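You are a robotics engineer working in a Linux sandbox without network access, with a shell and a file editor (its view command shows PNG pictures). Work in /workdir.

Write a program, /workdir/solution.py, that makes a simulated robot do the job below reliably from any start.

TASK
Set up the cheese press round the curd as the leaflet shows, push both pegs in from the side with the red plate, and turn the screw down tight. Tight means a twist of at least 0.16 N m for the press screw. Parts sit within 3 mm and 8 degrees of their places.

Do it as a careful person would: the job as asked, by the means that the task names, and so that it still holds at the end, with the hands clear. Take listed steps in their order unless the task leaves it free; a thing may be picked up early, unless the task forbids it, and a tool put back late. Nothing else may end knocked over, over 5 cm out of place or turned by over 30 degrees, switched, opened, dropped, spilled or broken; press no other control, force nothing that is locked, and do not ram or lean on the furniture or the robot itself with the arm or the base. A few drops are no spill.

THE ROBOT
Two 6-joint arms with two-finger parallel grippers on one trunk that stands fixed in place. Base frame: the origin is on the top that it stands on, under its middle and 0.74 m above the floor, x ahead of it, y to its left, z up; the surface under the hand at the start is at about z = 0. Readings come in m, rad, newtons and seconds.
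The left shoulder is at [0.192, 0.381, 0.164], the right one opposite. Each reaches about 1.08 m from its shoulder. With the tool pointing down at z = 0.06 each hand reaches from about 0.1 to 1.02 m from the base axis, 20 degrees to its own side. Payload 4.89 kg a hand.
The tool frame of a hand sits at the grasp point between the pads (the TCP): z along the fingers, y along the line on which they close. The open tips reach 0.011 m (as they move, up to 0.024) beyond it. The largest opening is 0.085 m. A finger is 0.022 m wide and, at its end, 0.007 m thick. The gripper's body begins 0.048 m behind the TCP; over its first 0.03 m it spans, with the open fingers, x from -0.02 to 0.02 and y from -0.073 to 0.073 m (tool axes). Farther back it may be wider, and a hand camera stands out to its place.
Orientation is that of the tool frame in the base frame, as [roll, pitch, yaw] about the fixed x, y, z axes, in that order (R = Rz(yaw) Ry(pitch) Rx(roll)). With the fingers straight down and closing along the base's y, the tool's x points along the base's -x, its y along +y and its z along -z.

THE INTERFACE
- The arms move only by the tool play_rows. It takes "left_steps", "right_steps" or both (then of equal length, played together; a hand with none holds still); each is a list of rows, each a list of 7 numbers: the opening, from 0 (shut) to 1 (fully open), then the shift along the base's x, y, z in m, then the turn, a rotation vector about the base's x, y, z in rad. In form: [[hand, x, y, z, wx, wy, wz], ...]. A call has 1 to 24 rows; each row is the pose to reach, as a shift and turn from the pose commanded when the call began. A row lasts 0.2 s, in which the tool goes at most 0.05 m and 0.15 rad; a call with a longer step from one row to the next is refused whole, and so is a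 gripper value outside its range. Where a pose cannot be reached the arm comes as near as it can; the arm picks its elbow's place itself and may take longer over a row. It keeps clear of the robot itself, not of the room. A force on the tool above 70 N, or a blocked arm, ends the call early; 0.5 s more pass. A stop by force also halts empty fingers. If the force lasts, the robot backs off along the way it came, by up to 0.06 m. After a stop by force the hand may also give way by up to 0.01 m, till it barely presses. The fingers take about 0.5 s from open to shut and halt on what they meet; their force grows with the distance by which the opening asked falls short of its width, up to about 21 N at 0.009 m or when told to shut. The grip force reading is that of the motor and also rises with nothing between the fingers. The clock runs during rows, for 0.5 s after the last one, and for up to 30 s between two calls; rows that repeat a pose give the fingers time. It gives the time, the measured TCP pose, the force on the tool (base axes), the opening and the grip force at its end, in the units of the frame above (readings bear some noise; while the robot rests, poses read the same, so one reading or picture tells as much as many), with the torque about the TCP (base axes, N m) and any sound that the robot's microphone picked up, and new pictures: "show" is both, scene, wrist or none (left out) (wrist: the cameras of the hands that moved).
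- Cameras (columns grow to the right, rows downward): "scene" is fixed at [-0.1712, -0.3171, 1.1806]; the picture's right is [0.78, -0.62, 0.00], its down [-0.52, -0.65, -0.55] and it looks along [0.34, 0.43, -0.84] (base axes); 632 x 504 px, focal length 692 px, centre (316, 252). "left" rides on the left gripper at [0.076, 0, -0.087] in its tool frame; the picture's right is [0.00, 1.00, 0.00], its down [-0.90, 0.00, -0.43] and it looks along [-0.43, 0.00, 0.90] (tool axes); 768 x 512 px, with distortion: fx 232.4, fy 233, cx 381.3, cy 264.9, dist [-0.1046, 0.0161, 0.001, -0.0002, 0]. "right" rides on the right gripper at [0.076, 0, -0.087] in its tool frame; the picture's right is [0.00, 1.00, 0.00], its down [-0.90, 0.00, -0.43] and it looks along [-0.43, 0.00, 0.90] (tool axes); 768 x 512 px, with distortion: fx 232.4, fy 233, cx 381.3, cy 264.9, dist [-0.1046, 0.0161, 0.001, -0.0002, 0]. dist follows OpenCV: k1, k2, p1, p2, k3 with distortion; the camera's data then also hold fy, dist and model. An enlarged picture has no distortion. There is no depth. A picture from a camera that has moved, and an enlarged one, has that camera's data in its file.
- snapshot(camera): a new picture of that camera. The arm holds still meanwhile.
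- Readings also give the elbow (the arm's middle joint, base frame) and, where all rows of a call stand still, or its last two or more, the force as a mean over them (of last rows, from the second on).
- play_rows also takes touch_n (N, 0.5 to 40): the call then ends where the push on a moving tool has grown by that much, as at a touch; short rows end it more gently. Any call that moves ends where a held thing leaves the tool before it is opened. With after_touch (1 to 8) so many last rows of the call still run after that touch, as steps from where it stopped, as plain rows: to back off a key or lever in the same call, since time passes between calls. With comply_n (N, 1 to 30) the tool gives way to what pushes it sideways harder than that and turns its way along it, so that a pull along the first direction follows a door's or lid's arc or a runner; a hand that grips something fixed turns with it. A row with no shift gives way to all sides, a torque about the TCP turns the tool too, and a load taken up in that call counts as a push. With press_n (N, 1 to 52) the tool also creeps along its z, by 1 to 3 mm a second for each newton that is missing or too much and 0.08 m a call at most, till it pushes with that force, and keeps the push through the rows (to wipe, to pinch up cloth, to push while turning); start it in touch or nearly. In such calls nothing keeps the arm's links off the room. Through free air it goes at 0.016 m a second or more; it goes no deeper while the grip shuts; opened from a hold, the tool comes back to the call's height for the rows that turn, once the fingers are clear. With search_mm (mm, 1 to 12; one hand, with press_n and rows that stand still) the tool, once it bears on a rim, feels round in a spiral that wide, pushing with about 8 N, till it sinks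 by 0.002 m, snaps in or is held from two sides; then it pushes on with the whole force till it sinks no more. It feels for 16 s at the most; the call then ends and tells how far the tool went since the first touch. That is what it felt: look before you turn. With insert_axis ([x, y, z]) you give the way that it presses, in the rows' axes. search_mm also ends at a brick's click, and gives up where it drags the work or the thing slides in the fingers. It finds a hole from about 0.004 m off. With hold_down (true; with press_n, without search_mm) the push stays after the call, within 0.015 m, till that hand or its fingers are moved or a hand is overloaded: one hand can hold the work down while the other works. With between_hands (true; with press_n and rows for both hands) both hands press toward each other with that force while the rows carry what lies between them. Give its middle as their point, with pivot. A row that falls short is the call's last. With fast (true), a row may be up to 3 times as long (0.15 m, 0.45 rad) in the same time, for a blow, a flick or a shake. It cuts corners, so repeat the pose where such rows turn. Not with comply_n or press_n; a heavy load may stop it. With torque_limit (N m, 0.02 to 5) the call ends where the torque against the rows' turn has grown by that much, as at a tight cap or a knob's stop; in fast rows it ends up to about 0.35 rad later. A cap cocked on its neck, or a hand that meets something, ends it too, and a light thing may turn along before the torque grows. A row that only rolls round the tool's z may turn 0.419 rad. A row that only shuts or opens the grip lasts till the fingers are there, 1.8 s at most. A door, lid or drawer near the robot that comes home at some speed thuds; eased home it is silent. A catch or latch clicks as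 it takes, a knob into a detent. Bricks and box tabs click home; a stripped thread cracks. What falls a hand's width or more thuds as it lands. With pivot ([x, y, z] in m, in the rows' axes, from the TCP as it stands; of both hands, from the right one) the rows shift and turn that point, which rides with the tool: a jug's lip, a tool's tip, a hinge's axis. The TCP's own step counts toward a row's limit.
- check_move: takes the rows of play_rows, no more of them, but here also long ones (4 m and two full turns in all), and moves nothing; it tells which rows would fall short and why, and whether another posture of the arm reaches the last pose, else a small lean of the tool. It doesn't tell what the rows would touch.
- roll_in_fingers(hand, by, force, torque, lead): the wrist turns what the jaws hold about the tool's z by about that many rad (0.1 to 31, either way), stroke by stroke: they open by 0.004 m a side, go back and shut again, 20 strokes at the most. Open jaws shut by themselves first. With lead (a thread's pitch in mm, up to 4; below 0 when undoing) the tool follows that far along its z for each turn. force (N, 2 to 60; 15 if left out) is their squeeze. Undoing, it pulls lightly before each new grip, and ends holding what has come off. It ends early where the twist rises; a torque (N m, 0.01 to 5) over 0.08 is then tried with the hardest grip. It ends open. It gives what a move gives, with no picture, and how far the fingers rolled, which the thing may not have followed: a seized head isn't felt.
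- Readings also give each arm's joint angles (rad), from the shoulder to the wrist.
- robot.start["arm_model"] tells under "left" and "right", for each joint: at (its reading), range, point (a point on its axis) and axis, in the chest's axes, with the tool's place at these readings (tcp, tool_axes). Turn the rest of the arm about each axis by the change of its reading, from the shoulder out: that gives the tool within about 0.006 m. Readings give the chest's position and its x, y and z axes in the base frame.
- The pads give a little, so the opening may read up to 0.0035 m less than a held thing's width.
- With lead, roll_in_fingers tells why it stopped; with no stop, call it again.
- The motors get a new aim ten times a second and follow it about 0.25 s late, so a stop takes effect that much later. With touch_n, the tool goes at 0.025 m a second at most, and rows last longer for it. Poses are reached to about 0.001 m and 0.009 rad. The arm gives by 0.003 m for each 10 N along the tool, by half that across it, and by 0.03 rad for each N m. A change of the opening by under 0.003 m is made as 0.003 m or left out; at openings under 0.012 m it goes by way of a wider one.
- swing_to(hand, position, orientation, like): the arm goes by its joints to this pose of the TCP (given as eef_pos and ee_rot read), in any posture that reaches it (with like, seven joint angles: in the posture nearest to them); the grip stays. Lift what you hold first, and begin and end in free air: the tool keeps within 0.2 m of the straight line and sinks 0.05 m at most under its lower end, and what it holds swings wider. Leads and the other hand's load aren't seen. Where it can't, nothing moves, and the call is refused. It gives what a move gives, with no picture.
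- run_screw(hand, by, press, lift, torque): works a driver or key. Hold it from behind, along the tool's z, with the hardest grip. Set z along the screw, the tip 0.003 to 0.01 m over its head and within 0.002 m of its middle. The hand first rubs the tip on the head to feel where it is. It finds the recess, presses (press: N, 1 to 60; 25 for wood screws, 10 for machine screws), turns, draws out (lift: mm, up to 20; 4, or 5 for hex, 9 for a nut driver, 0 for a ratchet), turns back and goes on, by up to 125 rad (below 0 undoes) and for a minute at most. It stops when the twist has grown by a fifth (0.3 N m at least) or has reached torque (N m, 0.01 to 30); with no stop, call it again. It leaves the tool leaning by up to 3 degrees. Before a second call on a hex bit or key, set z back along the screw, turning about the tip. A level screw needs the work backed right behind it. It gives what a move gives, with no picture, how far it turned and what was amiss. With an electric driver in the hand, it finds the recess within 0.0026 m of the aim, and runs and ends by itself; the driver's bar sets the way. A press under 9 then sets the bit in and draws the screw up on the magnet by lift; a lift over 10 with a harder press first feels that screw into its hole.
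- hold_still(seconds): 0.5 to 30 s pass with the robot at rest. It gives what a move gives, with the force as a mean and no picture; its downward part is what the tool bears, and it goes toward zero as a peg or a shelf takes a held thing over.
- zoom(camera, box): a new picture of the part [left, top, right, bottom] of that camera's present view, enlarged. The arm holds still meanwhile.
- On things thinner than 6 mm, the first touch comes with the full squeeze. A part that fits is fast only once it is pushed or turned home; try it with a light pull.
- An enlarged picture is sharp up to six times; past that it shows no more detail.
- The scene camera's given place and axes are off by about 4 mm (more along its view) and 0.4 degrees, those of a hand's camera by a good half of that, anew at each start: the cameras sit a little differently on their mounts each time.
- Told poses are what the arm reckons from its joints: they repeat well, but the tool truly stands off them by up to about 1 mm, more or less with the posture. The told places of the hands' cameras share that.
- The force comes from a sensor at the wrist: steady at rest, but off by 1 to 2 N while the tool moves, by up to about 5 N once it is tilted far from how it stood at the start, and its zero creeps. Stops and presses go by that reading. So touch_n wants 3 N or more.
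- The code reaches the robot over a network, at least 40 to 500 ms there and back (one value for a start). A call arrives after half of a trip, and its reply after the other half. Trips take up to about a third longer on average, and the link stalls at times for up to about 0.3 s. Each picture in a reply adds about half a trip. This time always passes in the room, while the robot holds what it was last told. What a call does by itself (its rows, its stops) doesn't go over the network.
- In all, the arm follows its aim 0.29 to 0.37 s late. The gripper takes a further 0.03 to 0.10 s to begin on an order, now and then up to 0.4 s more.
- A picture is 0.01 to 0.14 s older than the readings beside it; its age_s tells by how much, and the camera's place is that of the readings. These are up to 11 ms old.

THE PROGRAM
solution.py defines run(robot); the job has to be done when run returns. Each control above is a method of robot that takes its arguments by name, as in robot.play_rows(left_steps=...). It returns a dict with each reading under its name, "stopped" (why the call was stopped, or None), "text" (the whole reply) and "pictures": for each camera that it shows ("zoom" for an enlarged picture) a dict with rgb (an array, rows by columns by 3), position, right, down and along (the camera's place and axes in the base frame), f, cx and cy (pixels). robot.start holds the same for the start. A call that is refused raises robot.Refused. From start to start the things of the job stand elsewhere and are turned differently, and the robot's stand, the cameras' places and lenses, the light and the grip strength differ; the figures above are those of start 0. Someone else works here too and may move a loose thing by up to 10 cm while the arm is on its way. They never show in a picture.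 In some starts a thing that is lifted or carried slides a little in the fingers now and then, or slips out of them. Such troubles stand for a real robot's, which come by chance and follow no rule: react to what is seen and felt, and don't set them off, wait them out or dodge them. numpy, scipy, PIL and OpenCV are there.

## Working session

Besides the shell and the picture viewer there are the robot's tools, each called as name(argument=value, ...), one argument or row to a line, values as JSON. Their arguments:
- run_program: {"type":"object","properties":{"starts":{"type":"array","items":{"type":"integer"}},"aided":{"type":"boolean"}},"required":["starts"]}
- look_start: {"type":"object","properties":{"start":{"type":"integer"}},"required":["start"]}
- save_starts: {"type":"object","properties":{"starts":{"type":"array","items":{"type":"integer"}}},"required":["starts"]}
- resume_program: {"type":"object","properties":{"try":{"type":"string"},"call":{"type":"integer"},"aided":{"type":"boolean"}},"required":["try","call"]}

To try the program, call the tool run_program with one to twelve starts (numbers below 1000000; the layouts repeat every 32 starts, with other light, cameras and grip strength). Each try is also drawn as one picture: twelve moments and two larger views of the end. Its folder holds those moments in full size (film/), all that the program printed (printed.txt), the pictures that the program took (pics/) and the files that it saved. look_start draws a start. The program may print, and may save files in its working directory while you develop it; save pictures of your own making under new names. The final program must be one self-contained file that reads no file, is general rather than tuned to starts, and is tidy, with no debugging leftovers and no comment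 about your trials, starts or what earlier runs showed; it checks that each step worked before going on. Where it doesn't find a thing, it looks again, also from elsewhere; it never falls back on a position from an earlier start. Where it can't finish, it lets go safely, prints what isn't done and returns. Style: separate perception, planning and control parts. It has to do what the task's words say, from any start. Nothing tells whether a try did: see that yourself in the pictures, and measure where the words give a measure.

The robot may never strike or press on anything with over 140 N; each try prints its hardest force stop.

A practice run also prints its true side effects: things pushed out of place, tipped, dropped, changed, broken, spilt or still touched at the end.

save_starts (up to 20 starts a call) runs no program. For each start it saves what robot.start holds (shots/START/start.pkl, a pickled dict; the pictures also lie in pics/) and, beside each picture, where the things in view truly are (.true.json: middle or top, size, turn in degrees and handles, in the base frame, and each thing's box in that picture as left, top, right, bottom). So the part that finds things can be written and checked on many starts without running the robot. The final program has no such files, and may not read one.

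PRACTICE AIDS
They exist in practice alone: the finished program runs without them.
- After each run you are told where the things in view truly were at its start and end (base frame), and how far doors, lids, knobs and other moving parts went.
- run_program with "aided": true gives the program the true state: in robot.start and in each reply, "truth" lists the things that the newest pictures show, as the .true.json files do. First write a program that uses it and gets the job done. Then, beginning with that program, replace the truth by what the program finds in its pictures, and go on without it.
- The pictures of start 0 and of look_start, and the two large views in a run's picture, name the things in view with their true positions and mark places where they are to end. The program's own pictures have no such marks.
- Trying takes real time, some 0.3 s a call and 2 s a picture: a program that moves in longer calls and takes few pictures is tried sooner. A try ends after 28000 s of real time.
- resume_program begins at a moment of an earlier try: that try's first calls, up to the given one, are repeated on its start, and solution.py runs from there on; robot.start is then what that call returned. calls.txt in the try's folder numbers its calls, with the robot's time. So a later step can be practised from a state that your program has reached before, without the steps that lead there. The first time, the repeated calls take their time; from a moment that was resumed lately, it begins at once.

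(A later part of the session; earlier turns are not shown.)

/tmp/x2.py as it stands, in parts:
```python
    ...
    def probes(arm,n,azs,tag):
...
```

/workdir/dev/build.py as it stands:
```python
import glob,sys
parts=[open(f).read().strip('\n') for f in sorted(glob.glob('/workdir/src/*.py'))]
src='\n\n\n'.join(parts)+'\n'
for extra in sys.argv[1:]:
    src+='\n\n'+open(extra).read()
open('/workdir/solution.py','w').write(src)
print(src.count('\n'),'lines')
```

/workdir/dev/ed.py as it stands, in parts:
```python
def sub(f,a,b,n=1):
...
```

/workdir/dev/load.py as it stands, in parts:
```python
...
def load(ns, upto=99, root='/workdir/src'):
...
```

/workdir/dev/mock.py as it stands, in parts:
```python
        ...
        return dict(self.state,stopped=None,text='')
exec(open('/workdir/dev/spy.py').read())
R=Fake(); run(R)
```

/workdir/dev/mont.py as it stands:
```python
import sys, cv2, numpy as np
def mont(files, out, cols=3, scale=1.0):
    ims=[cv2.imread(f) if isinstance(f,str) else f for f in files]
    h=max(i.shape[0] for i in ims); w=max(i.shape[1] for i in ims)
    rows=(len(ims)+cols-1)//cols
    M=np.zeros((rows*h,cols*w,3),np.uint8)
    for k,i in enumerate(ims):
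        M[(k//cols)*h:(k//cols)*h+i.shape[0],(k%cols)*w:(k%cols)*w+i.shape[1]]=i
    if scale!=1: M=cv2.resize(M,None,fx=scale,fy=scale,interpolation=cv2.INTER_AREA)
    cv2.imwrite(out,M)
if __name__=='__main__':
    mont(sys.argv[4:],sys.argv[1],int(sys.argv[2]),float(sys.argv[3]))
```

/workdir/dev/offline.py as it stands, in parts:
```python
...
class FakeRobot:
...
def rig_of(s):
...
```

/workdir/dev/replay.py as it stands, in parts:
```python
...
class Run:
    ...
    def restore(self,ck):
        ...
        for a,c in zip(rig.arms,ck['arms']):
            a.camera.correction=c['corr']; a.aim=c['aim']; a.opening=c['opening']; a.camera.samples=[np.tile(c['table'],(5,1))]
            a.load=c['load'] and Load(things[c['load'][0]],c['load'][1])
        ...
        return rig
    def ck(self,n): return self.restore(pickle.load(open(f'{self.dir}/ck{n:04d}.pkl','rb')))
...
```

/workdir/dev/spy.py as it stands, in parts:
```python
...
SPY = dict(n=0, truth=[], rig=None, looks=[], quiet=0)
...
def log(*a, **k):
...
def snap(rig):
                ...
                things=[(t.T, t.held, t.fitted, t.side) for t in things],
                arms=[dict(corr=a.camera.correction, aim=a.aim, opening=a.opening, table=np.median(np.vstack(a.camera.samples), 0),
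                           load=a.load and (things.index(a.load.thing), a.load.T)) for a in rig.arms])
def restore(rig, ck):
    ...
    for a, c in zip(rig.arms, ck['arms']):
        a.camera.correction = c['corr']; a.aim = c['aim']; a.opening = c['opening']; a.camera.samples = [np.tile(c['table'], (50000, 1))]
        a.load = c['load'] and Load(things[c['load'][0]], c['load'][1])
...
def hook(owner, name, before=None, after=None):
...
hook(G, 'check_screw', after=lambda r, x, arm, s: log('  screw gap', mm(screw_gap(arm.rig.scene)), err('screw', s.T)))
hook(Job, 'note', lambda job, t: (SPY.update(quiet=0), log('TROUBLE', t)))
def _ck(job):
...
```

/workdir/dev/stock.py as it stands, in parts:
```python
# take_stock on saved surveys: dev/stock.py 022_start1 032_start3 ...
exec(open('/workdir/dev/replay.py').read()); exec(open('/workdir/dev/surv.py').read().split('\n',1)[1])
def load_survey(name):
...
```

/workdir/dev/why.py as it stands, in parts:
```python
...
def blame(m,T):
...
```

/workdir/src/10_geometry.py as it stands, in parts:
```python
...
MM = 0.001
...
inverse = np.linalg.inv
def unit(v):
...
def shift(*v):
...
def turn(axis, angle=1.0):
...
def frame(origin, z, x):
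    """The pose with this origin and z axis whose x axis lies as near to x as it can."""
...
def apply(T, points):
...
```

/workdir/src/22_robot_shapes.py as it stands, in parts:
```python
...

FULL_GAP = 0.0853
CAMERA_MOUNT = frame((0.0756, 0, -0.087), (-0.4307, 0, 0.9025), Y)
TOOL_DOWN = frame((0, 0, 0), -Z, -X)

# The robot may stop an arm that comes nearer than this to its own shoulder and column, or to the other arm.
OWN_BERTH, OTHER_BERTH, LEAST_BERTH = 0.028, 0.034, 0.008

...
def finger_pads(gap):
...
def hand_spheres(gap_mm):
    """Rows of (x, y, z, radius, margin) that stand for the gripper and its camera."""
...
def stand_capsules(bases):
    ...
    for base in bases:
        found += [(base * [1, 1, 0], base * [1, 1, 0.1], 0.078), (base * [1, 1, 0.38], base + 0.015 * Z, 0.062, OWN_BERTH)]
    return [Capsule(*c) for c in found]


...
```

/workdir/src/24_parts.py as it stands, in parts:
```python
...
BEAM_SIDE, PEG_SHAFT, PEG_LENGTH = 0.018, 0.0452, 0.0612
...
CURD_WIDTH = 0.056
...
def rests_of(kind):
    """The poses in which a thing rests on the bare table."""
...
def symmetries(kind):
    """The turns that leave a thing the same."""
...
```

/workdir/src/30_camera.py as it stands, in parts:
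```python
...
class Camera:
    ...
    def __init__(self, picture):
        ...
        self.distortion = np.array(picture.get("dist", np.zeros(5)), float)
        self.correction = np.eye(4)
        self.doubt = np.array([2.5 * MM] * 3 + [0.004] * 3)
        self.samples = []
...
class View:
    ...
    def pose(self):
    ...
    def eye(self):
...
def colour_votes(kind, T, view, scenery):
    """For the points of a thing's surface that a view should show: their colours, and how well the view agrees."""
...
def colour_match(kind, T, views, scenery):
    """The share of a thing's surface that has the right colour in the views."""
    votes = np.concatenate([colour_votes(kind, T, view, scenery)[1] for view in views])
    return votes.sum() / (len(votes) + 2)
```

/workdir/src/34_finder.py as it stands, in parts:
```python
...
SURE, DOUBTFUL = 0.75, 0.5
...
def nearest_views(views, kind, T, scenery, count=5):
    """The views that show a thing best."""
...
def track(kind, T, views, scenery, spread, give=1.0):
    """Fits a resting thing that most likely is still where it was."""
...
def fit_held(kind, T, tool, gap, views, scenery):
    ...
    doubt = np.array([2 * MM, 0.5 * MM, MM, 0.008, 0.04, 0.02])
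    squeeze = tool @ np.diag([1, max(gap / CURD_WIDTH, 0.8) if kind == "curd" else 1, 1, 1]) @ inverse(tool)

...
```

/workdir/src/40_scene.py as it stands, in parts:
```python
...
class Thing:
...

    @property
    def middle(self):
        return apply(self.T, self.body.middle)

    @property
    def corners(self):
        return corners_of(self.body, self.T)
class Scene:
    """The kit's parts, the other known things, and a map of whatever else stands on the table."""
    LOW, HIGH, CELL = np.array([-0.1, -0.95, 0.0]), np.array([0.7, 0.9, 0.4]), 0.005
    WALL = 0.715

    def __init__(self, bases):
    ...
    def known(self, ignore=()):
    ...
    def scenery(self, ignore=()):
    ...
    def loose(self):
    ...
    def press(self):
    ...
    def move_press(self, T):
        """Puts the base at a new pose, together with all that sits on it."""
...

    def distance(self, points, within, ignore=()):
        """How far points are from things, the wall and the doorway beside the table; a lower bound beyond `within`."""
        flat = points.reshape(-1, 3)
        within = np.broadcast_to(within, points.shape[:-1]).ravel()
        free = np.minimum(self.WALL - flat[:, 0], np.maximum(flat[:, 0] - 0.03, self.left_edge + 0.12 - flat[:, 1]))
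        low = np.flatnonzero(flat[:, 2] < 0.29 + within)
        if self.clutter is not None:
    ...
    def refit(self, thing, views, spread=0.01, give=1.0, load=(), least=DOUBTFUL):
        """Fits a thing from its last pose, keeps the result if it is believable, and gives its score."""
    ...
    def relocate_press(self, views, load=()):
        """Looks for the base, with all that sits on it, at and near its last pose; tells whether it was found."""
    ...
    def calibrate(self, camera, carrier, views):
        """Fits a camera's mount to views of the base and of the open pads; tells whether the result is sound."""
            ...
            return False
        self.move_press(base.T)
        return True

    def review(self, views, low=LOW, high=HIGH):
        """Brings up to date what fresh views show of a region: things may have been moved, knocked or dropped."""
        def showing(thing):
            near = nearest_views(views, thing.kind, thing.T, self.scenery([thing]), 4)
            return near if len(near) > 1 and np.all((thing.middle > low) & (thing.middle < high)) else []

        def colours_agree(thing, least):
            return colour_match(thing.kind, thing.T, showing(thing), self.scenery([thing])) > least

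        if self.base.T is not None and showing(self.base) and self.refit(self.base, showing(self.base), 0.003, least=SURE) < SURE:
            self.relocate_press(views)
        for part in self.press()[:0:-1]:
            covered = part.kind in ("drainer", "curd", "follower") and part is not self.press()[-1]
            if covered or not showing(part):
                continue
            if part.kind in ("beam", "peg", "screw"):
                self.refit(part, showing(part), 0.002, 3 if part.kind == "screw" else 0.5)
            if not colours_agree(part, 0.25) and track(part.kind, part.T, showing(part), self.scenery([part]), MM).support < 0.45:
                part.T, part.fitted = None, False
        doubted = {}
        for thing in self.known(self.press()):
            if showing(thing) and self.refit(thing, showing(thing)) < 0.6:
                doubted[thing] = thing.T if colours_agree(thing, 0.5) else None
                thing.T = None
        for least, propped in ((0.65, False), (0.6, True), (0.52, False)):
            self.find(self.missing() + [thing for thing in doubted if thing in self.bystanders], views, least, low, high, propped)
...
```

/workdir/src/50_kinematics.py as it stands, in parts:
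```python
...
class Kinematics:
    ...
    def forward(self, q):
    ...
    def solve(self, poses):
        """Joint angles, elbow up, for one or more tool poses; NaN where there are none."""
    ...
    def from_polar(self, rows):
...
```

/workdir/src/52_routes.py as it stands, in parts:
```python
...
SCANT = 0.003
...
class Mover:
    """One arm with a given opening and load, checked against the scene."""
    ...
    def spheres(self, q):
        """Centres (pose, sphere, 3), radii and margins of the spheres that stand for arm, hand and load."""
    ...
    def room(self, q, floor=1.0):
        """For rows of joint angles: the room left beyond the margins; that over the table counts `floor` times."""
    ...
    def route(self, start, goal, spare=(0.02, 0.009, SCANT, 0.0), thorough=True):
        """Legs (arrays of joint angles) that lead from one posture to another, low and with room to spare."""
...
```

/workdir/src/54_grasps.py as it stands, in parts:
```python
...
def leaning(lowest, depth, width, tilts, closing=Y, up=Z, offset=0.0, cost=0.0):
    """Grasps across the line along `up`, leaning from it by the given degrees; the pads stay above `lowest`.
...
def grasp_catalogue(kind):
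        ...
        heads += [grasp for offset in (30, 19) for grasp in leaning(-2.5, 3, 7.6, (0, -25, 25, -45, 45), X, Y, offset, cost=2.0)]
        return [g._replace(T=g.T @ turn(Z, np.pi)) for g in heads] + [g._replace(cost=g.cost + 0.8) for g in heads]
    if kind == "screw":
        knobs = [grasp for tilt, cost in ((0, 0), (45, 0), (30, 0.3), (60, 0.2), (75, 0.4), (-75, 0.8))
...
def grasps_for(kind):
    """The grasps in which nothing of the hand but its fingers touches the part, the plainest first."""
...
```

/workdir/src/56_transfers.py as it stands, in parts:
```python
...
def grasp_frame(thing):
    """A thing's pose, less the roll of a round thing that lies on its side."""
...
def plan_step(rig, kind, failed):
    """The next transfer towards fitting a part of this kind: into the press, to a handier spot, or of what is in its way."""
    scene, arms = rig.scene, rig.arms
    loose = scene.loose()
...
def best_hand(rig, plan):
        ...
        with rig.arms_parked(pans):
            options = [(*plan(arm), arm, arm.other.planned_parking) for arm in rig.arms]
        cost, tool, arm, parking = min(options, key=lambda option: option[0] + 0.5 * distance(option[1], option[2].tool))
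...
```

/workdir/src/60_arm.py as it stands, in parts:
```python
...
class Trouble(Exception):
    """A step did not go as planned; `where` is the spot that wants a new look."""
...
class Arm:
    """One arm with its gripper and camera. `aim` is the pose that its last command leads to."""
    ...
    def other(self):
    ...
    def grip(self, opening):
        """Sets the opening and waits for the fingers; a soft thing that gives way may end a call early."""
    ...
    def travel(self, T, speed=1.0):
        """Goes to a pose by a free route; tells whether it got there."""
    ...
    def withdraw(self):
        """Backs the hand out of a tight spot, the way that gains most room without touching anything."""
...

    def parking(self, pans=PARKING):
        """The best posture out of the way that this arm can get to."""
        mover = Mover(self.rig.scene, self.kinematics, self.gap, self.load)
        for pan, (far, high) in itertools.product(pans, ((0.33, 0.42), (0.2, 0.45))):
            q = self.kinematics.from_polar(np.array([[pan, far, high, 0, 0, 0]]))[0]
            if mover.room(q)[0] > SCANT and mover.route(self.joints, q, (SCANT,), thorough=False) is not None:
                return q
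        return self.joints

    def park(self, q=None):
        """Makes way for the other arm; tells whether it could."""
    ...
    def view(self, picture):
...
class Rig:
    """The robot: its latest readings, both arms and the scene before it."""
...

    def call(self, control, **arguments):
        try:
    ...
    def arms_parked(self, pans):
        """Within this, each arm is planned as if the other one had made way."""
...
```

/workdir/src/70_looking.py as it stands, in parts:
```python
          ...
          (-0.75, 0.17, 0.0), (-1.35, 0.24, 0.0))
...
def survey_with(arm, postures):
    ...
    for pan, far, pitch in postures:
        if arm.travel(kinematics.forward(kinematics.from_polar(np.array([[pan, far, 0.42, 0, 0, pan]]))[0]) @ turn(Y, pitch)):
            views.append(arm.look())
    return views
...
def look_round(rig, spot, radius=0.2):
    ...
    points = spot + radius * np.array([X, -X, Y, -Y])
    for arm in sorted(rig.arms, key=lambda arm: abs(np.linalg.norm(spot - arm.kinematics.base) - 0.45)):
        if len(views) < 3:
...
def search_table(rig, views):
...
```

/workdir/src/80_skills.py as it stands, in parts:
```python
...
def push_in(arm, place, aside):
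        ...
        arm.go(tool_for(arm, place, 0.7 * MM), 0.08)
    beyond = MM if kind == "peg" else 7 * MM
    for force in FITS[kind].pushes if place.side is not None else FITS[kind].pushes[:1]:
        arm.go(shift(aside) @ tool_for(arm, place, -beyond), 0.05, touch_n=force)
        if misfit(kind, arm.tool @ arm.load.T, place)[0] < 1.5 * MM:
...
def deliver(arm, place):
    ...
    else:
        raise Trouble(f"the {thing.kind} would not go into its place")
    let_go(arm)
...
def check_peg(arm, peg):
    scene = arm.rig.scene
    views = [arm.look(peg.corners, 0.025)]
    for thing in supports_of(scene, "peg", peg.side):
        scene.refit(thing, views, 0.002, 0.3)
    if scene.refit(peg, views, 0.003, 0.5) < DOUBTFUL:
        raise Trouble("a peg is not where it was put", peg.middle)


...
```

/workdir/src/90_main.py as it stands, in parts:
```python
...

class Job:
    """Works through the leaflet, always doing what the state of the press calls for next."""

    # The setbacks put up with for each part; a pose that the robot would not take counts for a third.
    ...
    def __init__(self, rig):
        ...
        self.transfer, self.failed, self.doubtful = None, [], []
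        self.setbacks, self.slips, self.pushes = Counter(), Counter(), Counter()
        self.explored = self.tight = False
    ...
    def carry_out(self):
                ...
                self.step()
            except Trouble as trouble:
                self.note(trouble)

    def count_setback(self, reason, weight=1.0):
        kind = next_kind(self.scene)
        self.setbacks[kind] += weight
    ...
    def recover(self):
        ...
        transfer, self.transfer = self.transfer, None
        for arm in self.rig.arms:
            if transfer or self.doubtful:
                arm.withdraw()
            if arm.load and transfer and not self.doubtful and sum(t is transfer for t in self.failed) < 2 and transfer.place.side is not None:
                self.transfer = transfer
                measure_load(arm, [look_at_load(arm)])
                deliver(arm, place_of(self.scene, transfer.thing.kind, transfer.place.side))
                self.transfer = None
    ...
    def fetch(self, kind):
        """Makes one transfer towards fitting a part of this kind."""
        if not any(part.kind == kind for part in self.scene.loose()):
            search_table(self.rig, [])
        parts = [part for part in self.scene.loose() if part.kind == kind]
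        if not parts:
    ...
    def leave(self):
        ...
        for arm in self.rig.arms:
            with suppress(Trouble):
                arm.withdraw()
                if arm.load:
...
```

```bash
cd /workdir; cat dev/ed.py; cat > /tmp/e.py <<'E'
exec(open('/workdir/dev/ed.py').read())
sub('src/34_finder.py','max(gap / CURD_WIDTH, 0.8) if kind','max((gap + PAD_GIVE) / CURD_WIDTH, 0.8) if kind')
sub('src/22_robot_shapes.py','FULL_GAP = 0.0853\n','FULL_GAP, PAD_GIVE = 0.0853, 1.3 * MM\n')
sub('src/30_camera.py','''        self.correction = np.eye(4)
''','''        self.correction, self.calibrated = np.eye(4), False
''')
sub('src/30_camera.py','''    votes = np.concatenate([colour_votes(kind, T, view, scenery)[1] for view in views])
''','''    votes = np.concatenate([[]] + [colour_votes(kind, T, view, scenery)[1] for view in views])
''')
sub('src/40_scene.py','''    WALL = 0.715
''','''
    # The wall beyond the table, the table's length, and the edge of the open door as seen from the table's left end.
    WALL, LENGTH, DOOR = 0.715, 1.92, frame((-0.06, 0.1, 0), Z, (0.369, 0.929, 0))
''')
sub('src/40_scene.py','''    def distance(self, points, within, ignore=()):
        """How far points are from things, the wall and the doorway beside the table; a lower bound beyond `within`."""
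''','''    def distance_to_room(self, points):
        """How far points are from the walls, the curtain at the table's right end, and the door and its handle at its left."""
        x, y, _ = points.T
        along, behind, _ = apply(inverse(shift(self.left_edge * Y) @ self.DOOR), points).T
        right = y - self.left_edge + self.LENGTH
        return np.min([self.WALL - x, right, np.maximum(x + 0.08, right - 0.17),
                       np.maximum(-along - 0.04, -behind - 0.015), np.maximum(0.02 - along, -behind - 0.08)], 0)

    def distance(self, points, within, ignore=()):
        """How far points are from all things and from the room; a lower bound beyond `within`."""
''')
sub('src/40_scene.py','''        free = np.minimum(self.WALL - flat[:, 0], np.maximum(flat[:, 0] - 0.03, self.left_edge + 0.12 - flat[:, 1]))
''','''        free = self.distance_to_room(flat)
''')
sub('src/40_scene.py','''        self.move_press(base.T)
        return True
''','''        self.move_press(base.T)
        camera.calibrated = True
        return True
''')
sub('src/40_scene.py','''        def showing(thing):
            near = nearest_views(views, thing.kind, thing.T, self.scenery([thing]), 4)
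            return near if len(near) > 1 and np.all((thing.middle > low) & (thing.middle < high)) else []

        def colours_agree(thing, least):
            return colour_match(thing.kind, thing.T, showing(thing), self.scenery([thing])) > least

        if self.base.T is not None and showing(self.base) and self.refit(self.base, showing(self.base), 0.003, least=SURE) < SURE:
            self.relocate_press(views)
        for part in self.press()[:0:-1]:
            covered = part.kind in ("drainer", "curd", "follower") and part is not self.press()[-1]
            if covered or not showing(part):
                continue
            if part.kind in ("beam", "peg", "screw"):
                self.refit(part, showing(part), 0.002, 3 if part.kind == "screw" else 0.5)
            if not colours_agree(part, 0.25) and track(part.kind, part.T, showing(part), self.scenery([part]), MM).support < 0.45:
                part.T, part.fitted = None, False
        doubted = {}
        for thing in self.known(self.press()):
            if showing(thing) and self.refit(thing, showing(thing)) < 0.6:
                doubted[thing] = thing.T if colours_agree(thing, 0.5) else None
                thing.T = None
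''','''        exact = [view for view in views if view.camera.calibrated] or views

        def showing(thing, among):
            near = nearest_views(among, thing.kind, thing.T, self.scenery([thing]), 4)
            return near if len(near) > 1 and np.all((thing.middle > low) & (thing.middle < high)) else []

        def colours_agree(thing, near, least):
            return colour_match(thing.kind, thing.T, near, self.scenery([thing])) > least

        near = showing(self.base, exact)
        if near and self.refit(self.base, near, 0.003, least=SURE) < SURE:
            self.relocate_press(exact)
        for part in self.press()[:0:-1]:
            near = showing(part, exact)
            if not near or part.kind in ("drainer", "curd", "follower") and part is not self.press()[-1]:
                continue
            if part.kind in ("beam", "peg", "screw"):
                self.refit(part, near, 0.002, 3 if part.kind == "screw" else 0.5)
            if not colours_agree(part, near, 0.25) and track(part.kind, part.T, near, self.scenery([part]), MM).support < 0.45:
                part.T, part.fitted = None, False
        doubted = {}
        for thing in self.known(self.press()):
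            near = showing(thing, views)
            if near and self.refit(thing, near) < 0.6:
                doubted[thing] = thing.T if colours_agree(thing, near, 0.5) else None
                thing.T = None
''')
# arms
sub('src/60_arm.py','''    def parking(self, pans=PARKING):
        """The best posture out of the way that this arm can get to."""
        mover = Mover(self.rig.scene, self.kinematics, self.gap, self.load)
        for pan, (far, high) in itertools.product(pans, ((0.33, 0.42), (0.2, 0.45))):
            q = self.kinematics.from_polar(np.array([[pan, far, high, 0, 0, 0]]))[0]
            if mover.room(q)[0] > SCANT and mover.route(self.joints, q, (SCANT,), thorough=False) is not None:
                return q
        return self.joints
''','''    def raised_at(self, pans):
        """A raised posture at the first of these pans to which the arm can swing, or None: a standing post may bar its shoulder."""
        mover = Mover(self.rig.scene, self.kinematics, self.gap, self.load)
        for pan, (far, high) in itertools.product(pans, ((0.33, 0.42), (0.2, 0.45))):
            q = self.kinematics.from_polar(np.array([[pan, far, high, 0, 0, 0]]))[0]
            if mover.room(q)[0] > SCANT and mover.route(self.joints, q, (SCANT,), thorough=False) is not None:
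                return q
        return None

    def can_face(self, spot):
        x, y, _ = (spot - self.kinematics.base) * self.kinematics.mirror
        return self.raised_at([np.arctan2(y, x) - 0.2]) is not None

    def parking(self, pans=PARKING):
        """The best posture out of the way that this arm can get to."""
        q = self.raised_at(pans)
        return self.joints if q is None else q
''')
sub('src/60_arm.py','''    def call(self, control, **arguments):''','''    @property
    def ready_arms(self):
        """The arms whose cameras are calibrated, if there are any."""
        return [arm for arm in self.arms if arm.camera.calibrated] or self.arms

    def call(self, control, **arguments):''')
sub('src/56_transfers.py','scene, arms = rig.scene, rig.arms','scene, arms = rig.scene, rig.ready_arms')
sub('src/56_transfers.py','arm.other.planned_parking) for arm in rig.arms]','arm.other.planned_parking) for arm in rig.ready_arms]')
sub('src/70_looking.py','''    for arm in sorted(rig.arms, key=lambda arm: abs(np.linalg.norm(spot - arm.kinematics.base) - 0.45)):''',
'''    for arm in sorted(rig.arms, key=lambda arm: abs(np.linalg.norm(spot - arm.kinematics.base) - 0.45) - arm.camera.calibrated):''')
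sub('src/70_looking.py','''    scene = arm.rig.scene
    arm.other.park()
    for _ in range(2):
''','''    scene = arm.rig.scene
    if not arm.can_face(scene.base.middle):
        return []
    arm.other.park()
    arm.grip(FULL_GAP)
    for _ in range(2):
''')
sub('src/90_main.py','''        if not any(part.kind == kind for part in self.scene.loose()):
            search_table(self.rig, [])
''','''        for arm in self.rig.arms:
            if not arm.camera.calibrated and self.calibrations[arm] < 2 and arm.can_face(self.scene.base.middle):
                self.calibrations[arm] += 1
                calibrate(arm)
        if not any(part.kind == kind for part in self.scene.loose()):
            search_table(self.rig, [])
''')
sub('src/90_main.py','self.setbacks, self.slips, self.pushes = Counter(), Counter(), Counter()','self.setbacks, self.slips, self.pushes, self.calibrations = Counter(), Counter(), Counter(), Counter()')
sub('src/90_main.py','''            except Trouble as trouble:
                self.note(trouble)
''','''            except Trouble as trouble:
                self.note(trouble)
            except UNFORESEEN as error:
                self.note(Trouble(f"a step could not be worked out: {error!r}", self.scene.base.middle if self.explored else None))
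''')
sub('src/90_main.py','''            with suppress(Trouble):
                arm.withdraw()''','''            with suppress(Trouble, *UNFORESEEN):
                arm.withdraw()''')
sub('src/90_main.py','''            with suppress(Trouble):
                arm.park()''','''            with suppress(Trouble, *UNFORESEEN):
                arm.park()''')
sub('src/90_main.py','''

class Job:''','''
# Errors that perception or planning may run into in a state of the table that they were not made for.
UNFORESEEN = (ArithmeticError, AttributeError, LookupError, StopIteration, TypeError, ValueError, cv2.error)


class Job:''')
sub('src/80_skills.py','''raise Trouble(f"the {thing.kind} would not go into its place")''','''raise Trouble(f"the {thing.kind} would not go into its place", place.T[:3, 3])''')
sub('dev/spy.py',"hook(Job, 'note', lambda job, t: (SPY.update(quiet=0), log('TROUBLE', t)))","hook(Job, 'note', lambda job, t: (SPY.update(quiet=0), log('TROUBLE', t), 'worked out' in str(t) and log(traceback.format_exc())))")
sub('dev/spy.py',"arms=[dict(corr=a.camera.correction,","arms=[dict(cal=a.camera.calibrated, corr=a.camera.correction,")
sub('dev/spy.py',"a.camera.correction = c['corr'];","a.camera.correction = c['corr']; a.camera.calibrated = c.get('cal', True);")
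sub('dev/replay.py',"a.camera.correction=c['corr'];","a.camera.correction=c['corr']; a.camera.calibrated=c.get('cal',True);")
E
python /tmp/e.py; python dev/build.py; grep -n "^def frame" -A8 src/10_geometry.py
```

```text
def sub(f,a,b,n=1):
    f='/workdir/'+f; s=open(f).read(); assert s.count(a)==n,(f,a,s.count(a)); open(f,'w').write(s.replace(a,b))
2906 lines
35:def frame(origin, z, x):
36-    """The pose with this origin and z axis whose x axis lies as near to x as it can."""
37-    z = unit(z)
38-    y = np.cross(z, x)
39-    y = unit(y if np.linalg.norm(y) > 1e-6 else np.cross(z, np.roll(z, 1) + 0.1 * X))
40-    return pose(np.column_stack([np.cross(y, z), y, z]), origin)
41-
42-
43-def apply(T, points):
```

```bash
cd /workdir; cat > /tmp/a.py <<'E'
exec(open('/workdir/dev/replay.py').read())
def ray(v,px): return v.eye, unit(v.pose[:3,:3]@np.linalg.inv(v.lens)@np.array([*px,1.]))
# the handle's end in layouts with different edges, in the door's frame
obs=[('035_start6',26,(475,47))]
A=[];b=[]
for name,px in (('035_start6',(150+(600-371)/0.7,33/0.7)),('035_start18',(150+310/0.7,(269-238)/0.7)),('035_start17',(150+(528-371)/0.7,(272-238)/0.7))):
    R=Run(name); n=[n for n in R.by if n<60 and R.by[n]['arm']=='left' and abs(R.by[n]['state']['left_joint angles'][0]+1.35)<0.02][0]
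    v=R.view(n); e,d=ray(v,px); F=inverse(shift(R.looks[-1]['edge']*Y)@Scene.DOOR); e=apply(F,e); d=F[:3,:3]@d
    P=np.eye(3)-np.outer(d,d); A.append(P); b.append(P@e)
print(np.linalg.lstsq(np.vstack(A),np.concatenate(b),rcond=None)[:2])
E
python /tmp/a.py
```

```text
(array([ 0.16713016, -0.03733681,  0.09187951]), array([4.16450232e-06]))
```

```bash
cd /workdir; cat > /tmp/e.py <<'E'
exec(open('/workdir/dev/ed.py').read())
sub('src/40_scene.py','''        x, y, _ = points.T
''','''        x, y, z = points.T
''')
sub('src/40_scene.py','''        return np.min([self.WALL - x, right, np.maximum(x + 0.08, right - 0.17),
                       np.maximum(-along - 0.04, -behind - 0.015), np.maximum(0.02 - along, -behind - 0.08)], 0)
''','''        curtain, door = np.maximum(x + 0.08, right - 0.17), np.maximum(-along - 0.04, -behind - 0.015)
        handle = np.max([0.02 - along, -behind - 0.075, z - 0.3], 0)
        return np.min([self.WALL - x, right, curtain, door, handle], 0)
''')
sub('src/54_grasps.py','''        return [g._replace(T=g.T @ turn(Z, np.pi)) for g in heads] + [g._replace(cost=g.cost + 0.8) for g in heads]
''','''        level = rests_of(kind)[1][:3, :3]
        ends = [g._replace(T=shift(0, -3.6 * MM, PEG_LENGTH / 2) @ g.T) for g in leaning(
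            -2.0, 0, PEG_LENGTH / MM, (0, -15, 15, -35, 35), level[1], level[2], cost=3.0)]
        return [g._replace(T=g.T @ turn(Z, np.pi)) for g in heads] + [g._replace(cost=g.cost + 0.8) for g in heads] + ends
''')
E
python /tmp/e.py; python dev/build.py; cat > /tmp/a.py <<'E'
exec(open('/workdir/dev/offline.py').read())
rest=rests_of('peg')[1]; print(rest.round(4))
print(apply(rest,[[0,0,0],[0,0,PEG_LENGTH]]))
for g in grasp_catalogue('peg')[-15:]:
    T=rest@g.T
    c=np.vstack([p.corners() for p in finger_pads(g.gap)]); c2=np.vstack([p.corners() for p in finger_pads(g.width)])
    print(g.gap,g.cost,T[:3,1].round(2),T[:3,2].round(2),(T[:3,3]*1000).round(1),apply(T,c)[:,2].min().round(4),apply(T,c2)[:,2].min().round(4))
rig=rig_of(6)
for e in (0.45,0.475,0.875):
  rig.scene.left_edge=e
  for arm in rig.arms:
    for P in (SURVEY,SECOND_SURVEY,[(p,0.33,0) for p in Arm.PARKING+Arm.PARKING_FAR_OUT]):
        k=arm.kinematics; m=Mover(rig.scene,k,FULL_GAP); out=[]
        for pan,far,pitch in P:
            q=k.solve(k.forward(k.from_polar(np.array([[pan,far,0.42,0,0,pan*(P in (SURVEY,SECOND_SURVEY))]]))[0])@turn(Y,pitch))
            c,r,mg=m.spheres(q[None]); out.append((rig.scene.distance_to_room(c[0])-r-mg).min())
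        print(e,arm.name,np.round(np.array(out)*1000))
E
python /tmp/a.py
```

```text
2910 lines
[[ 1.      0.      0.      0.    ]
 [ 0.      0.1097 -0.994   0.0304]
 [ 0.      0.994   0.1097  0.0032]
 [ 0.      0.      0.      1.    ]]
[[ 0.          0.03041521  0.00323017]
 [ 0.         -0.03041521  0.00994591]]
0.0652 4.5 [0. 1. 0.] [ 0. -0. -1.] [ 0.  -0.4 19.8] 0.002 0.001
0.0682 3.5 [0. 1. 0.] [ 0. -0. -1.] [ 0.  -0.4 19.8] 0.0028 0.001
0.07919999999999999 3.0 [0. 1. 0.] [ 0. -0. -1.] [ 0.  -0.4 19.8] 0.0064 0.001
0.0652 4.761799387799149 [0. 1. 0.] [-0.26  0.   -0.97] [ 4.9 -0.4 22. ] 0.002 0.001
0.0682 3.7617993877991496 [0. 1. 0.] [-0.26  0.   -0.97] [ 4.9 -0.4 22. ] 0.0028 0.001
0.07919999999999999 3.2617993877991496 [0. 1. 0.] [-0.26  0.   -0.97] [ 4.9 -0.4 22. ] 0.0062 0.001
0.0652 4.761799387799149 [-0.  1.  0.] [ 0.26  0.   -0.97] [-4.9 -0.4 22. ] 0.002 0.001
0.0682 3.7617993877991496 [-0.  1.  0.] [ 0.26  0.   -0.97] [-4.9 -0.4 22. ] 0.0028 0.001
0.07919999999999999 3.2617993877991496 [-0.  1.  0.] [ 0.26  0.   -0.97] [-4.9 -0.4 22. ] 0.0062 0.001
0.0652 5.1108652381980155 [0. 1. 0.] [-0.57  0.   -0.82] [10.8 -0.4 22.7] 0.0018 0.001
0.0682 4.1108652381980155 [0. 1. 0.] [-0.57  0.   -0.82] [10.8 -0.4 22.7] 0.0025 0.001
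0.07919999999999999 3.6108652381980155 [0. 1. 0.] [-0.57  0.   -0.82] [10.8 -0.4 22.7] 0.0054 0.001
0.0652 5.1108652381980155 [-0.  1.  0.] [ 0.57  0.   -0.82] [-10.8  -0.4  22.7] 0.0018 0.001
0.0682 4.1108652381980155 [-0.  1.  0.] [ 0.57  0.   -0.82] [-10.8  -0.4  22.7] 0.0025 0.001
0.07919999999999999 3.6108652381980155 [-0.  1.  0.] [ 0.57  0.   -0.82] [-10.8  -0.4  22.7] 0.0054 0.001
0.45 left [-45.  70.  48.   9.  53.  57.  38.]
0.45 left [  58. -111.  -19.   59.   48.   67.   31.]
0.45 left [  68.   40.   61.   42.   27.   15.    8. -194. -135.  -54.   40.   12.
    8.]
0.45 right [399. 216.  48. 306.  53. 294. 378.]
0.45 right [226. 465. 285.  60. 253. 220. 407.]
0.45 right [239. 333. 178. 138. 142. 189. 311. 382. 360. 374. 333. 214. 311.]
0.475 left [-36.  79.  48.  25.  53.  75.  47.]
0.475 left [ 76. -88.   4.  59.  57.  77.  40.]
0.475 left [  77.   49.   70.   52.   36.   24.   17. -185. -126.  -45.   49.   21.
   17.]
0.475 right [408. 216.  48. 306.  53. 294. 378.]
0.475 right [226. 473. 285.  60. 253. 220. 407.]
0.475 right [239. 333. 178. 138. 142. 189. 311. 357. 335. 349. 333. 214. 311.]
0.875 left [322. 216.  48. 306.  53. 277. 195.]
0.875 left [226. 284. 285.  59. 253. 220. 218.]
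0.875 left [230. 197. 178. 138. 142. 189. 311.  20.  58. 103. 197. 214. 311.]
0.875 right [305. 216.  48. 306.  53. 274. 164.]
0.875 right [226. 218. 285.  60. 253. 217. 196.]
0.875 right [213. 155. 178. 138. 142. 189. 311. -36.  51.  72. 155. 214. 311.]
```

```bash
cd /workdir; cat > /tmp/e.py <<'E'
exec(open('/workdir/dev/ed.py').read())
sub('src/40_scene.py','''        curtain, door = np.maximum(x + 0.08, right - 0.17), np.maximum(-along - 0.04, -behind - 0.015)
        handle = np.max([0.02 - along, -behind - 0.075, z - 0.3], 0)
        return np.min([self.WALL - x, right, curtain, door, handle], 0)
''','''        curtain, door = beyond(x + 0.08, right - 0.17), beyond(-along - 0.025, -behind - 0.01)
        return np.min([self.WALL - x, right, curtain, door, beyond(0.03 - along, -behind - 0.075, z - 0.3)], 0)
''')
sub('src/10_geometry.py','''def apply(T, points):''','''def beyond(*heights):
    """The distance from a corner region, given the heights over its faces; negative inside it."""
    return np.linalg.norm(np.maximum(heights, 0), axis=0) + np.minimum(np.max(heights, 0), 0)


def apply(T, points):''')
sub('src/54_grasps.py','-2.0, 0, PEG_LENGTH','-1.5, 0, PEG_LENGTH')
sub('src/70_looking.py','''        if arm.travel(kinematics.forward(kinematics.from_polar(np.array([[pan, far, 0.42, 0, 0, pan]]))[0]) @ turn(Y, pitch)):
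''','''        if any(arm.travel(kinematics.forward(kinematics.from_polar(np.array([[pan, far + more, 0.42, 0, 0, pan]]))[0])
                          @ turn(Y, pitch - 1.5 * more)) for more in (0, 0.08, 0.16)):
''')
sub('src/80_skills.py','''    beyond = MM if kind''','''    further = MM if kind''')
sub('src/80_skills.py','''tool_for(arm, place, -beyond)''','''tool_for(arm, place, -further)''')
E
python /tmp/e.py; python dev/build.py; grep -n "beyond" src/*.py | grep -v '"""'; cat > /tmp/a.py <<'E'
exec(open('/workdir/dev/replay.py').read())
rig=rig_of(6)
for e in (0.45,0.475):
  rig.scene.left_edge=e
  arm=rig.arms[0]
  for more in (0,0.08,0.16):
    for P in (SURVEY[:2],SECOND_SURVEY[:3]):
        k=arm.kinematics; m=Mover(rig.scene,k,FULL_GAP); out=[]
        for pan,far,pitch in P:
            q=k.solve(k.forward(k.from_polar(np.array([[pan,far+more,0.42,0,0,pan]]))[0])@turn(Y,pitch-1.5*more))
            c,r,mg=m.spheres(q[None]); out.append((rig.scene.distance_to_room(c[0])-r-mg).min())
        print(e,more,np.round(np.array(out)*1000))
R=Run('035_start18')
for n in (352,):
    rig=R.ck(n); t=time.time(); P=plan_step(rig,'peg',[]); print(P.arm.name,P.cost,P.grasp.width,P.grasp.cost,P.place.side,time.time()-t)
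print(R.cks)
rig=R.ck(404); P=plan_step(rig,'peg',[]); print(P and (P.arm.name,P.cost,P.grasp.width,P.grasp.cost,P.place.side))
E
python /tmp/a.py
```

```text
2915 lines
src/10_geometry.py:43:def beyond(*heights):
src/40_scene.py:32:    # The wall beyond the table, the table's length, and the edge of the open door as seen from the table's left end.
src/40_scene.py:75:        curtain, door = beyond(x + 0.08, right - 0.17), beyond(-along - 0.025, -behind - 0.01)
src/40_scene.py:76:        return np.min([self.WALL - x, right, curtain, door, beyond(0.03 - along, -behind - 0.075, z - 0.3)], 0)
0.45 0 [-37.  98.]
0.45 0 [104. -96.  -4.]
0.45 0.08 [ 30. 109.]
0.45 0.08 [102. -78.  17.]
0.45 0.16 [ 89. 101.]
0.45 0.16 [101. -51.  74.]
0.475 0 [-17. 117.]
0.475 0 [126. -73.  19.]
0.475 0.08 [ 49. 131.]
0.475 0.08 [124. -55.  41.]
0.475 0.16 [111. 101.]
0.475 0.16 [123. -26.  94.]
left 7.2985319215874505 0.0156 2.0 -1 11.463894367218018
['/workdir/runs/035_start18/ck0100.pkl', '/workdir/runs/035_start18/ck0127.pkl', '/workdir/runs/035_start18/ck0151.pkl', '/workdir/runs/035_start18/ck0176.pkl', '/workdir/runs/035_start18/ck0199.pkl', '/workdir/runs/035_start18/ck0222.pkl', '/workdir/runs/035_start18/ck0248.pkl', '/workdir/runs/035_start18/ck0271.pkl', '/workdir/runs/035_start18/ck0294.pkl', '/workdir/runs/035_start18/ck0318.pkl', '/workdir/runs/035_start18/ck0344.pkl', '/workdir/runs/035_start18/ck0352.pkl', '/workdir/runs/035_start18/ck0360.pkl', '/workdir/runs/035_start18/ck0369.pkl', '/workdir/runs/035_start18/ck0381.pkl', '/workdir/runs/035_start18/ck0395.pkl', '/workdir/runs/035_start18/ck0404.pkl', '/workdir/runs/035_start18/ck0413.pkl', '/workdir/runs/035_start18/ck0422.pkl', '/workdir/runs/035_start18/ck0431.pkl', '/workdir/runs/035_start18/ck0440.pkl', '/workdir/runs/035_start18/ck0449.pkl',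 '/workdir/runs/035_start18/ck0458.pkl', '/workdir/runs/035_start18/ck0467.pkl', '/workdir/runs/035_start18/ck0476.pkl', '/workdir/runs/035_start18/ck0485.pkl', '/workdir/runs/035_start18/ck0494.pkl', '/workdir/runs/035_start18/ck0503.pkl', '/workdir/runs/035_start18/ck0512.pkl', '/workdir/runs/035_start18/ck0521.pkl', '/workdir/runs/035_start18/ck0530.pkl', '/workdir/runs/035_start18/ck0539.pkl']
None
```

```bash
cd /workdir; cat > /tmp/a.py <<'E'
__name__='x'
exec(open('/workdir/dev/replay.py').read()); exec(open('/workdir/dev/why.py').read())
P=pickle.load(open('/workdir/runs/033_start5/probes.pkl','rb')); rig=Rig(FakeRobot(0)); L,Rr=rig.arms
col=Rr.kinematics.base*[1,1,0]
D=[o for o in P if o[1] is not None and 'body' in o[2] and o[0]=='left']
res=collections.defaultdict(list)
for o in D:
    h=hand_spheres(round(o[4]*85.3)); c=apply(o[1],h[:,:3])-col; need=h[:,3]+h[:,4]; r=np.hypot(c[:,0],c[:,1])
    for R0 in (0,0.03,0.057):
      for z0,z1 in ((0.055,0.055),(0.055,0.1),(0.045,0.18),(0.062,0.18)):
        res[R0,z0,z1].append((np.hypot(r-R0,c[:,2]-np.clip(c[:,2],z0,z1))-need).min()+R0)
for k,v in res.items(): print(k,np.round(np.percentile(v,[1,10,25,50,75,90,99])*1000))
R=Run('035_start18'); rig=R.ck(404); S=rig.scene; th=[p for p in S.loose() if p.kind=='peg'][0]; print(th.T.round(3))
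res=[]
with rig.arms_parked(Arm.PARKING_FAR_OUT):
  for arm in rig.arms:
    for g in grasps_for('peg'):
        tools=grasp_frame(th)@symmetries('peg')@g.T; tools=tools[(tools[:,2,2]<-0.35)&(np.abs(tools[:,2,1])<0.4)]
        for tl in tools:
            m=arm.mover(g.gap,None,[th]); w=min([blame(m,tl@shift(0,0,-b)) for b in (0,0.03,0.075)]+[blame(arm.mover(g.width,None,[th]),tl)])
            res.append((round(float(w[0])*1000,1),w[1],arm.name,round(float(g.cost),2),round(g.width*1000)))
print(*sorted(res,reverse=True)[:8],sep='\n')
E
python /tmp/a.py
```

```text
(0, 0.055, 0.055) [ 73.  83.  92.  98. 102. 103. 165.]
(0, 0.055, 0.1) [ 64.  78.  85.  93.  98. 101. 165.]
(0, 0.045, 0.18) [ 57.  74.  83.  91.  96. 101. 165.]
(0, 0.062, 0.18) [ 57.  74.  84.  92.  98. 102. 165.]
(0.03, 0.055, 0.055) [ 74.  85.  93.  99. 102. 105. 165.]
(0.03, 0.055, 0.1) [ 64.  79.  86.  93.  98. 102. 165.]
(0.03, 0.045, 0.18) [ 57.  74.  83.  92.  97. 101. 165.]
(0.03, 0.062, 0.18) [ 57.  74.  84.  92.  98. 103. 166.]
(0.057, 0.055, 0.055) [ 77.  86.  94. 100. 104. 107. 165.]
(0.057, 0.055, 0.1) [ 65.  81.  87.  94. 100. 103. 165.]
(0.057, 0.045, 0.18) [ 57.  74.  84.  92.  97. 101. 165.]
(0.057, 0.062, 0.18) [ 57.  74.  84.  92.  98. 103. 166.]
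[[ 0.167 -0.108  0.98   0.037]
 [ 0.986  0.015 -0.166 -0.316]
 [ 0.004  0.994  0.109  0.003]
 [ 0.     0.     0.     1.   ]]
(-0.1, 'robot/clutter', 'left', 5.11, 61)
(-0.1, 'robot/clutter', 'left', 4.11, 61)
(-0.1, 'robot/clutter', 'left', 3.61, 61)
(-3.7, 'robot/clutter', 'left', 5.09, 8)
(-3.7, 'robot/clutter', 'left', 4.29, 8)
(-4.4, 'robot/clutter', 'left', 4.15, 16)
(-4.4, 'robot/clutter', 'left', 3.35, 16)
(-4.8, 'robot/clutter', 'left', 4.09, 8)
```

```bash
cd /workdir; cat > /tmp/e.py <<'E'
exec(open('/workdir/dev/ed.py').read())
sub('src/22_robot_shapes.py','''OWN_BERTH, OTHER_BERTH, LEAST_BERTH = 0.028, 0.034, 0.008''','''OWN_BERTH, FOOT_BERTH, OTHER_BERTH, LEAST_BERTH = 0.028, 0.042, 0.034, 0.005''')
sub('src/22_robot_shapes.py','''# The robot may stop an arm that comes nearer than this to its own shoulder and column, or to the other arm.''','''# The robot may stop an arm that comes nearer than this to its own shoulder and column, a column's foot, or the other arm.''')
sub('src/22_robot_shapes.py','''        found += [(base * [1, 1, 0], base * [1, 1, 0.1], 0.078), (base * [1, 1, 0.38], base + 0.015 * Z, 0.062, OWN_BERTH)]
''','''        foot = base * [1, 1, 0]
        found += [(foot, foot + 0.016 * Z, 0.078), (foot + 0.054 * Z, foot + 0.056 * Z, 0.062, FOOT_BERTH),
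                  (foot + 0.062 * Z, base + 0.015 * Z, 0.062, OWN_BERTH)]
''')
E
python /tmp/e.py; python dev/build.py; cat > /tmp/a.py <<'E'
exec(open('/workdir/dev/replay.py').read())
R=Run('035_start18')
for n in (352,404):
    rig=R.ck(n); t=time.time(); P=plan_step(rig,'peg',[]); print(P and (P.arm.name,P.cost,P.grasp.width,P.grasp.cost,P.place.side),time.time()-t)
E
python /tmp/a.py; cat dev/plan_test.py
```

```text
2917 lines
('left', np.float64(7.093182054004558), 0.0156, np.float64(2.0), -1) 12.090023279190063
('left', np.float64(9.260376871918929), 0.0612, np.float64(3.6108652381980155), None) 15.254358053207397
exec(open('/workdir/dev/offline.py').read())
def setq(arm,q):
    a=np.array(arm.rig.state[arm.name+'_joint angles'],float); a[Kinematics.JOINTS]=q; arm.rig.state[arm.name+'_joint angles']=a
for s in map(int,sys.argv[1:]):
    rig=rig_of(s); S=rig.scene; out=[]; t0=time.time()
    for arm in rig.arms: setq(arm,arm.parking())
    for kind in KIT[1:]:
      for k in range(4):
        t1=time.time(); P=plan_step(rig,kind,[]); dt=time.time()-t1
        if P is None:
            th=[t for t in S.parts if t.kind==kind and not t.fitted][0]; out.append(f'[{kind} {"FAIL" if th.T is not None else "unseen"} {dt:.0f}s]'); pl=open_places(S,kind)[0]
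        else:
            th,pl=P.thing,P.place
            if P.cost>2.2 or pl.side is None or P.parking[0]<-1.4: out.append(f'{th.kind}{"(stage)" if pl.side is None else ""}:{P.arm.name[0]}{P.cost:.1f}/g{P.grasp.cost:.1f}/t{np.degrees(np.arccos(-P.tool[2,2])):.0f}/p{P.parking[0]:.1f}/{dt:.0f}s')
        th.T=pl.T
        if pl.side is not None: th.fitted=True; th.side=pl.side; break
    print(s,'%.0fs'%(time.time()-t0),*out,flush=True)
```

```bash
cd /workdir
python dev/build.py dev/spy.py
```

```text
3016 lines
```

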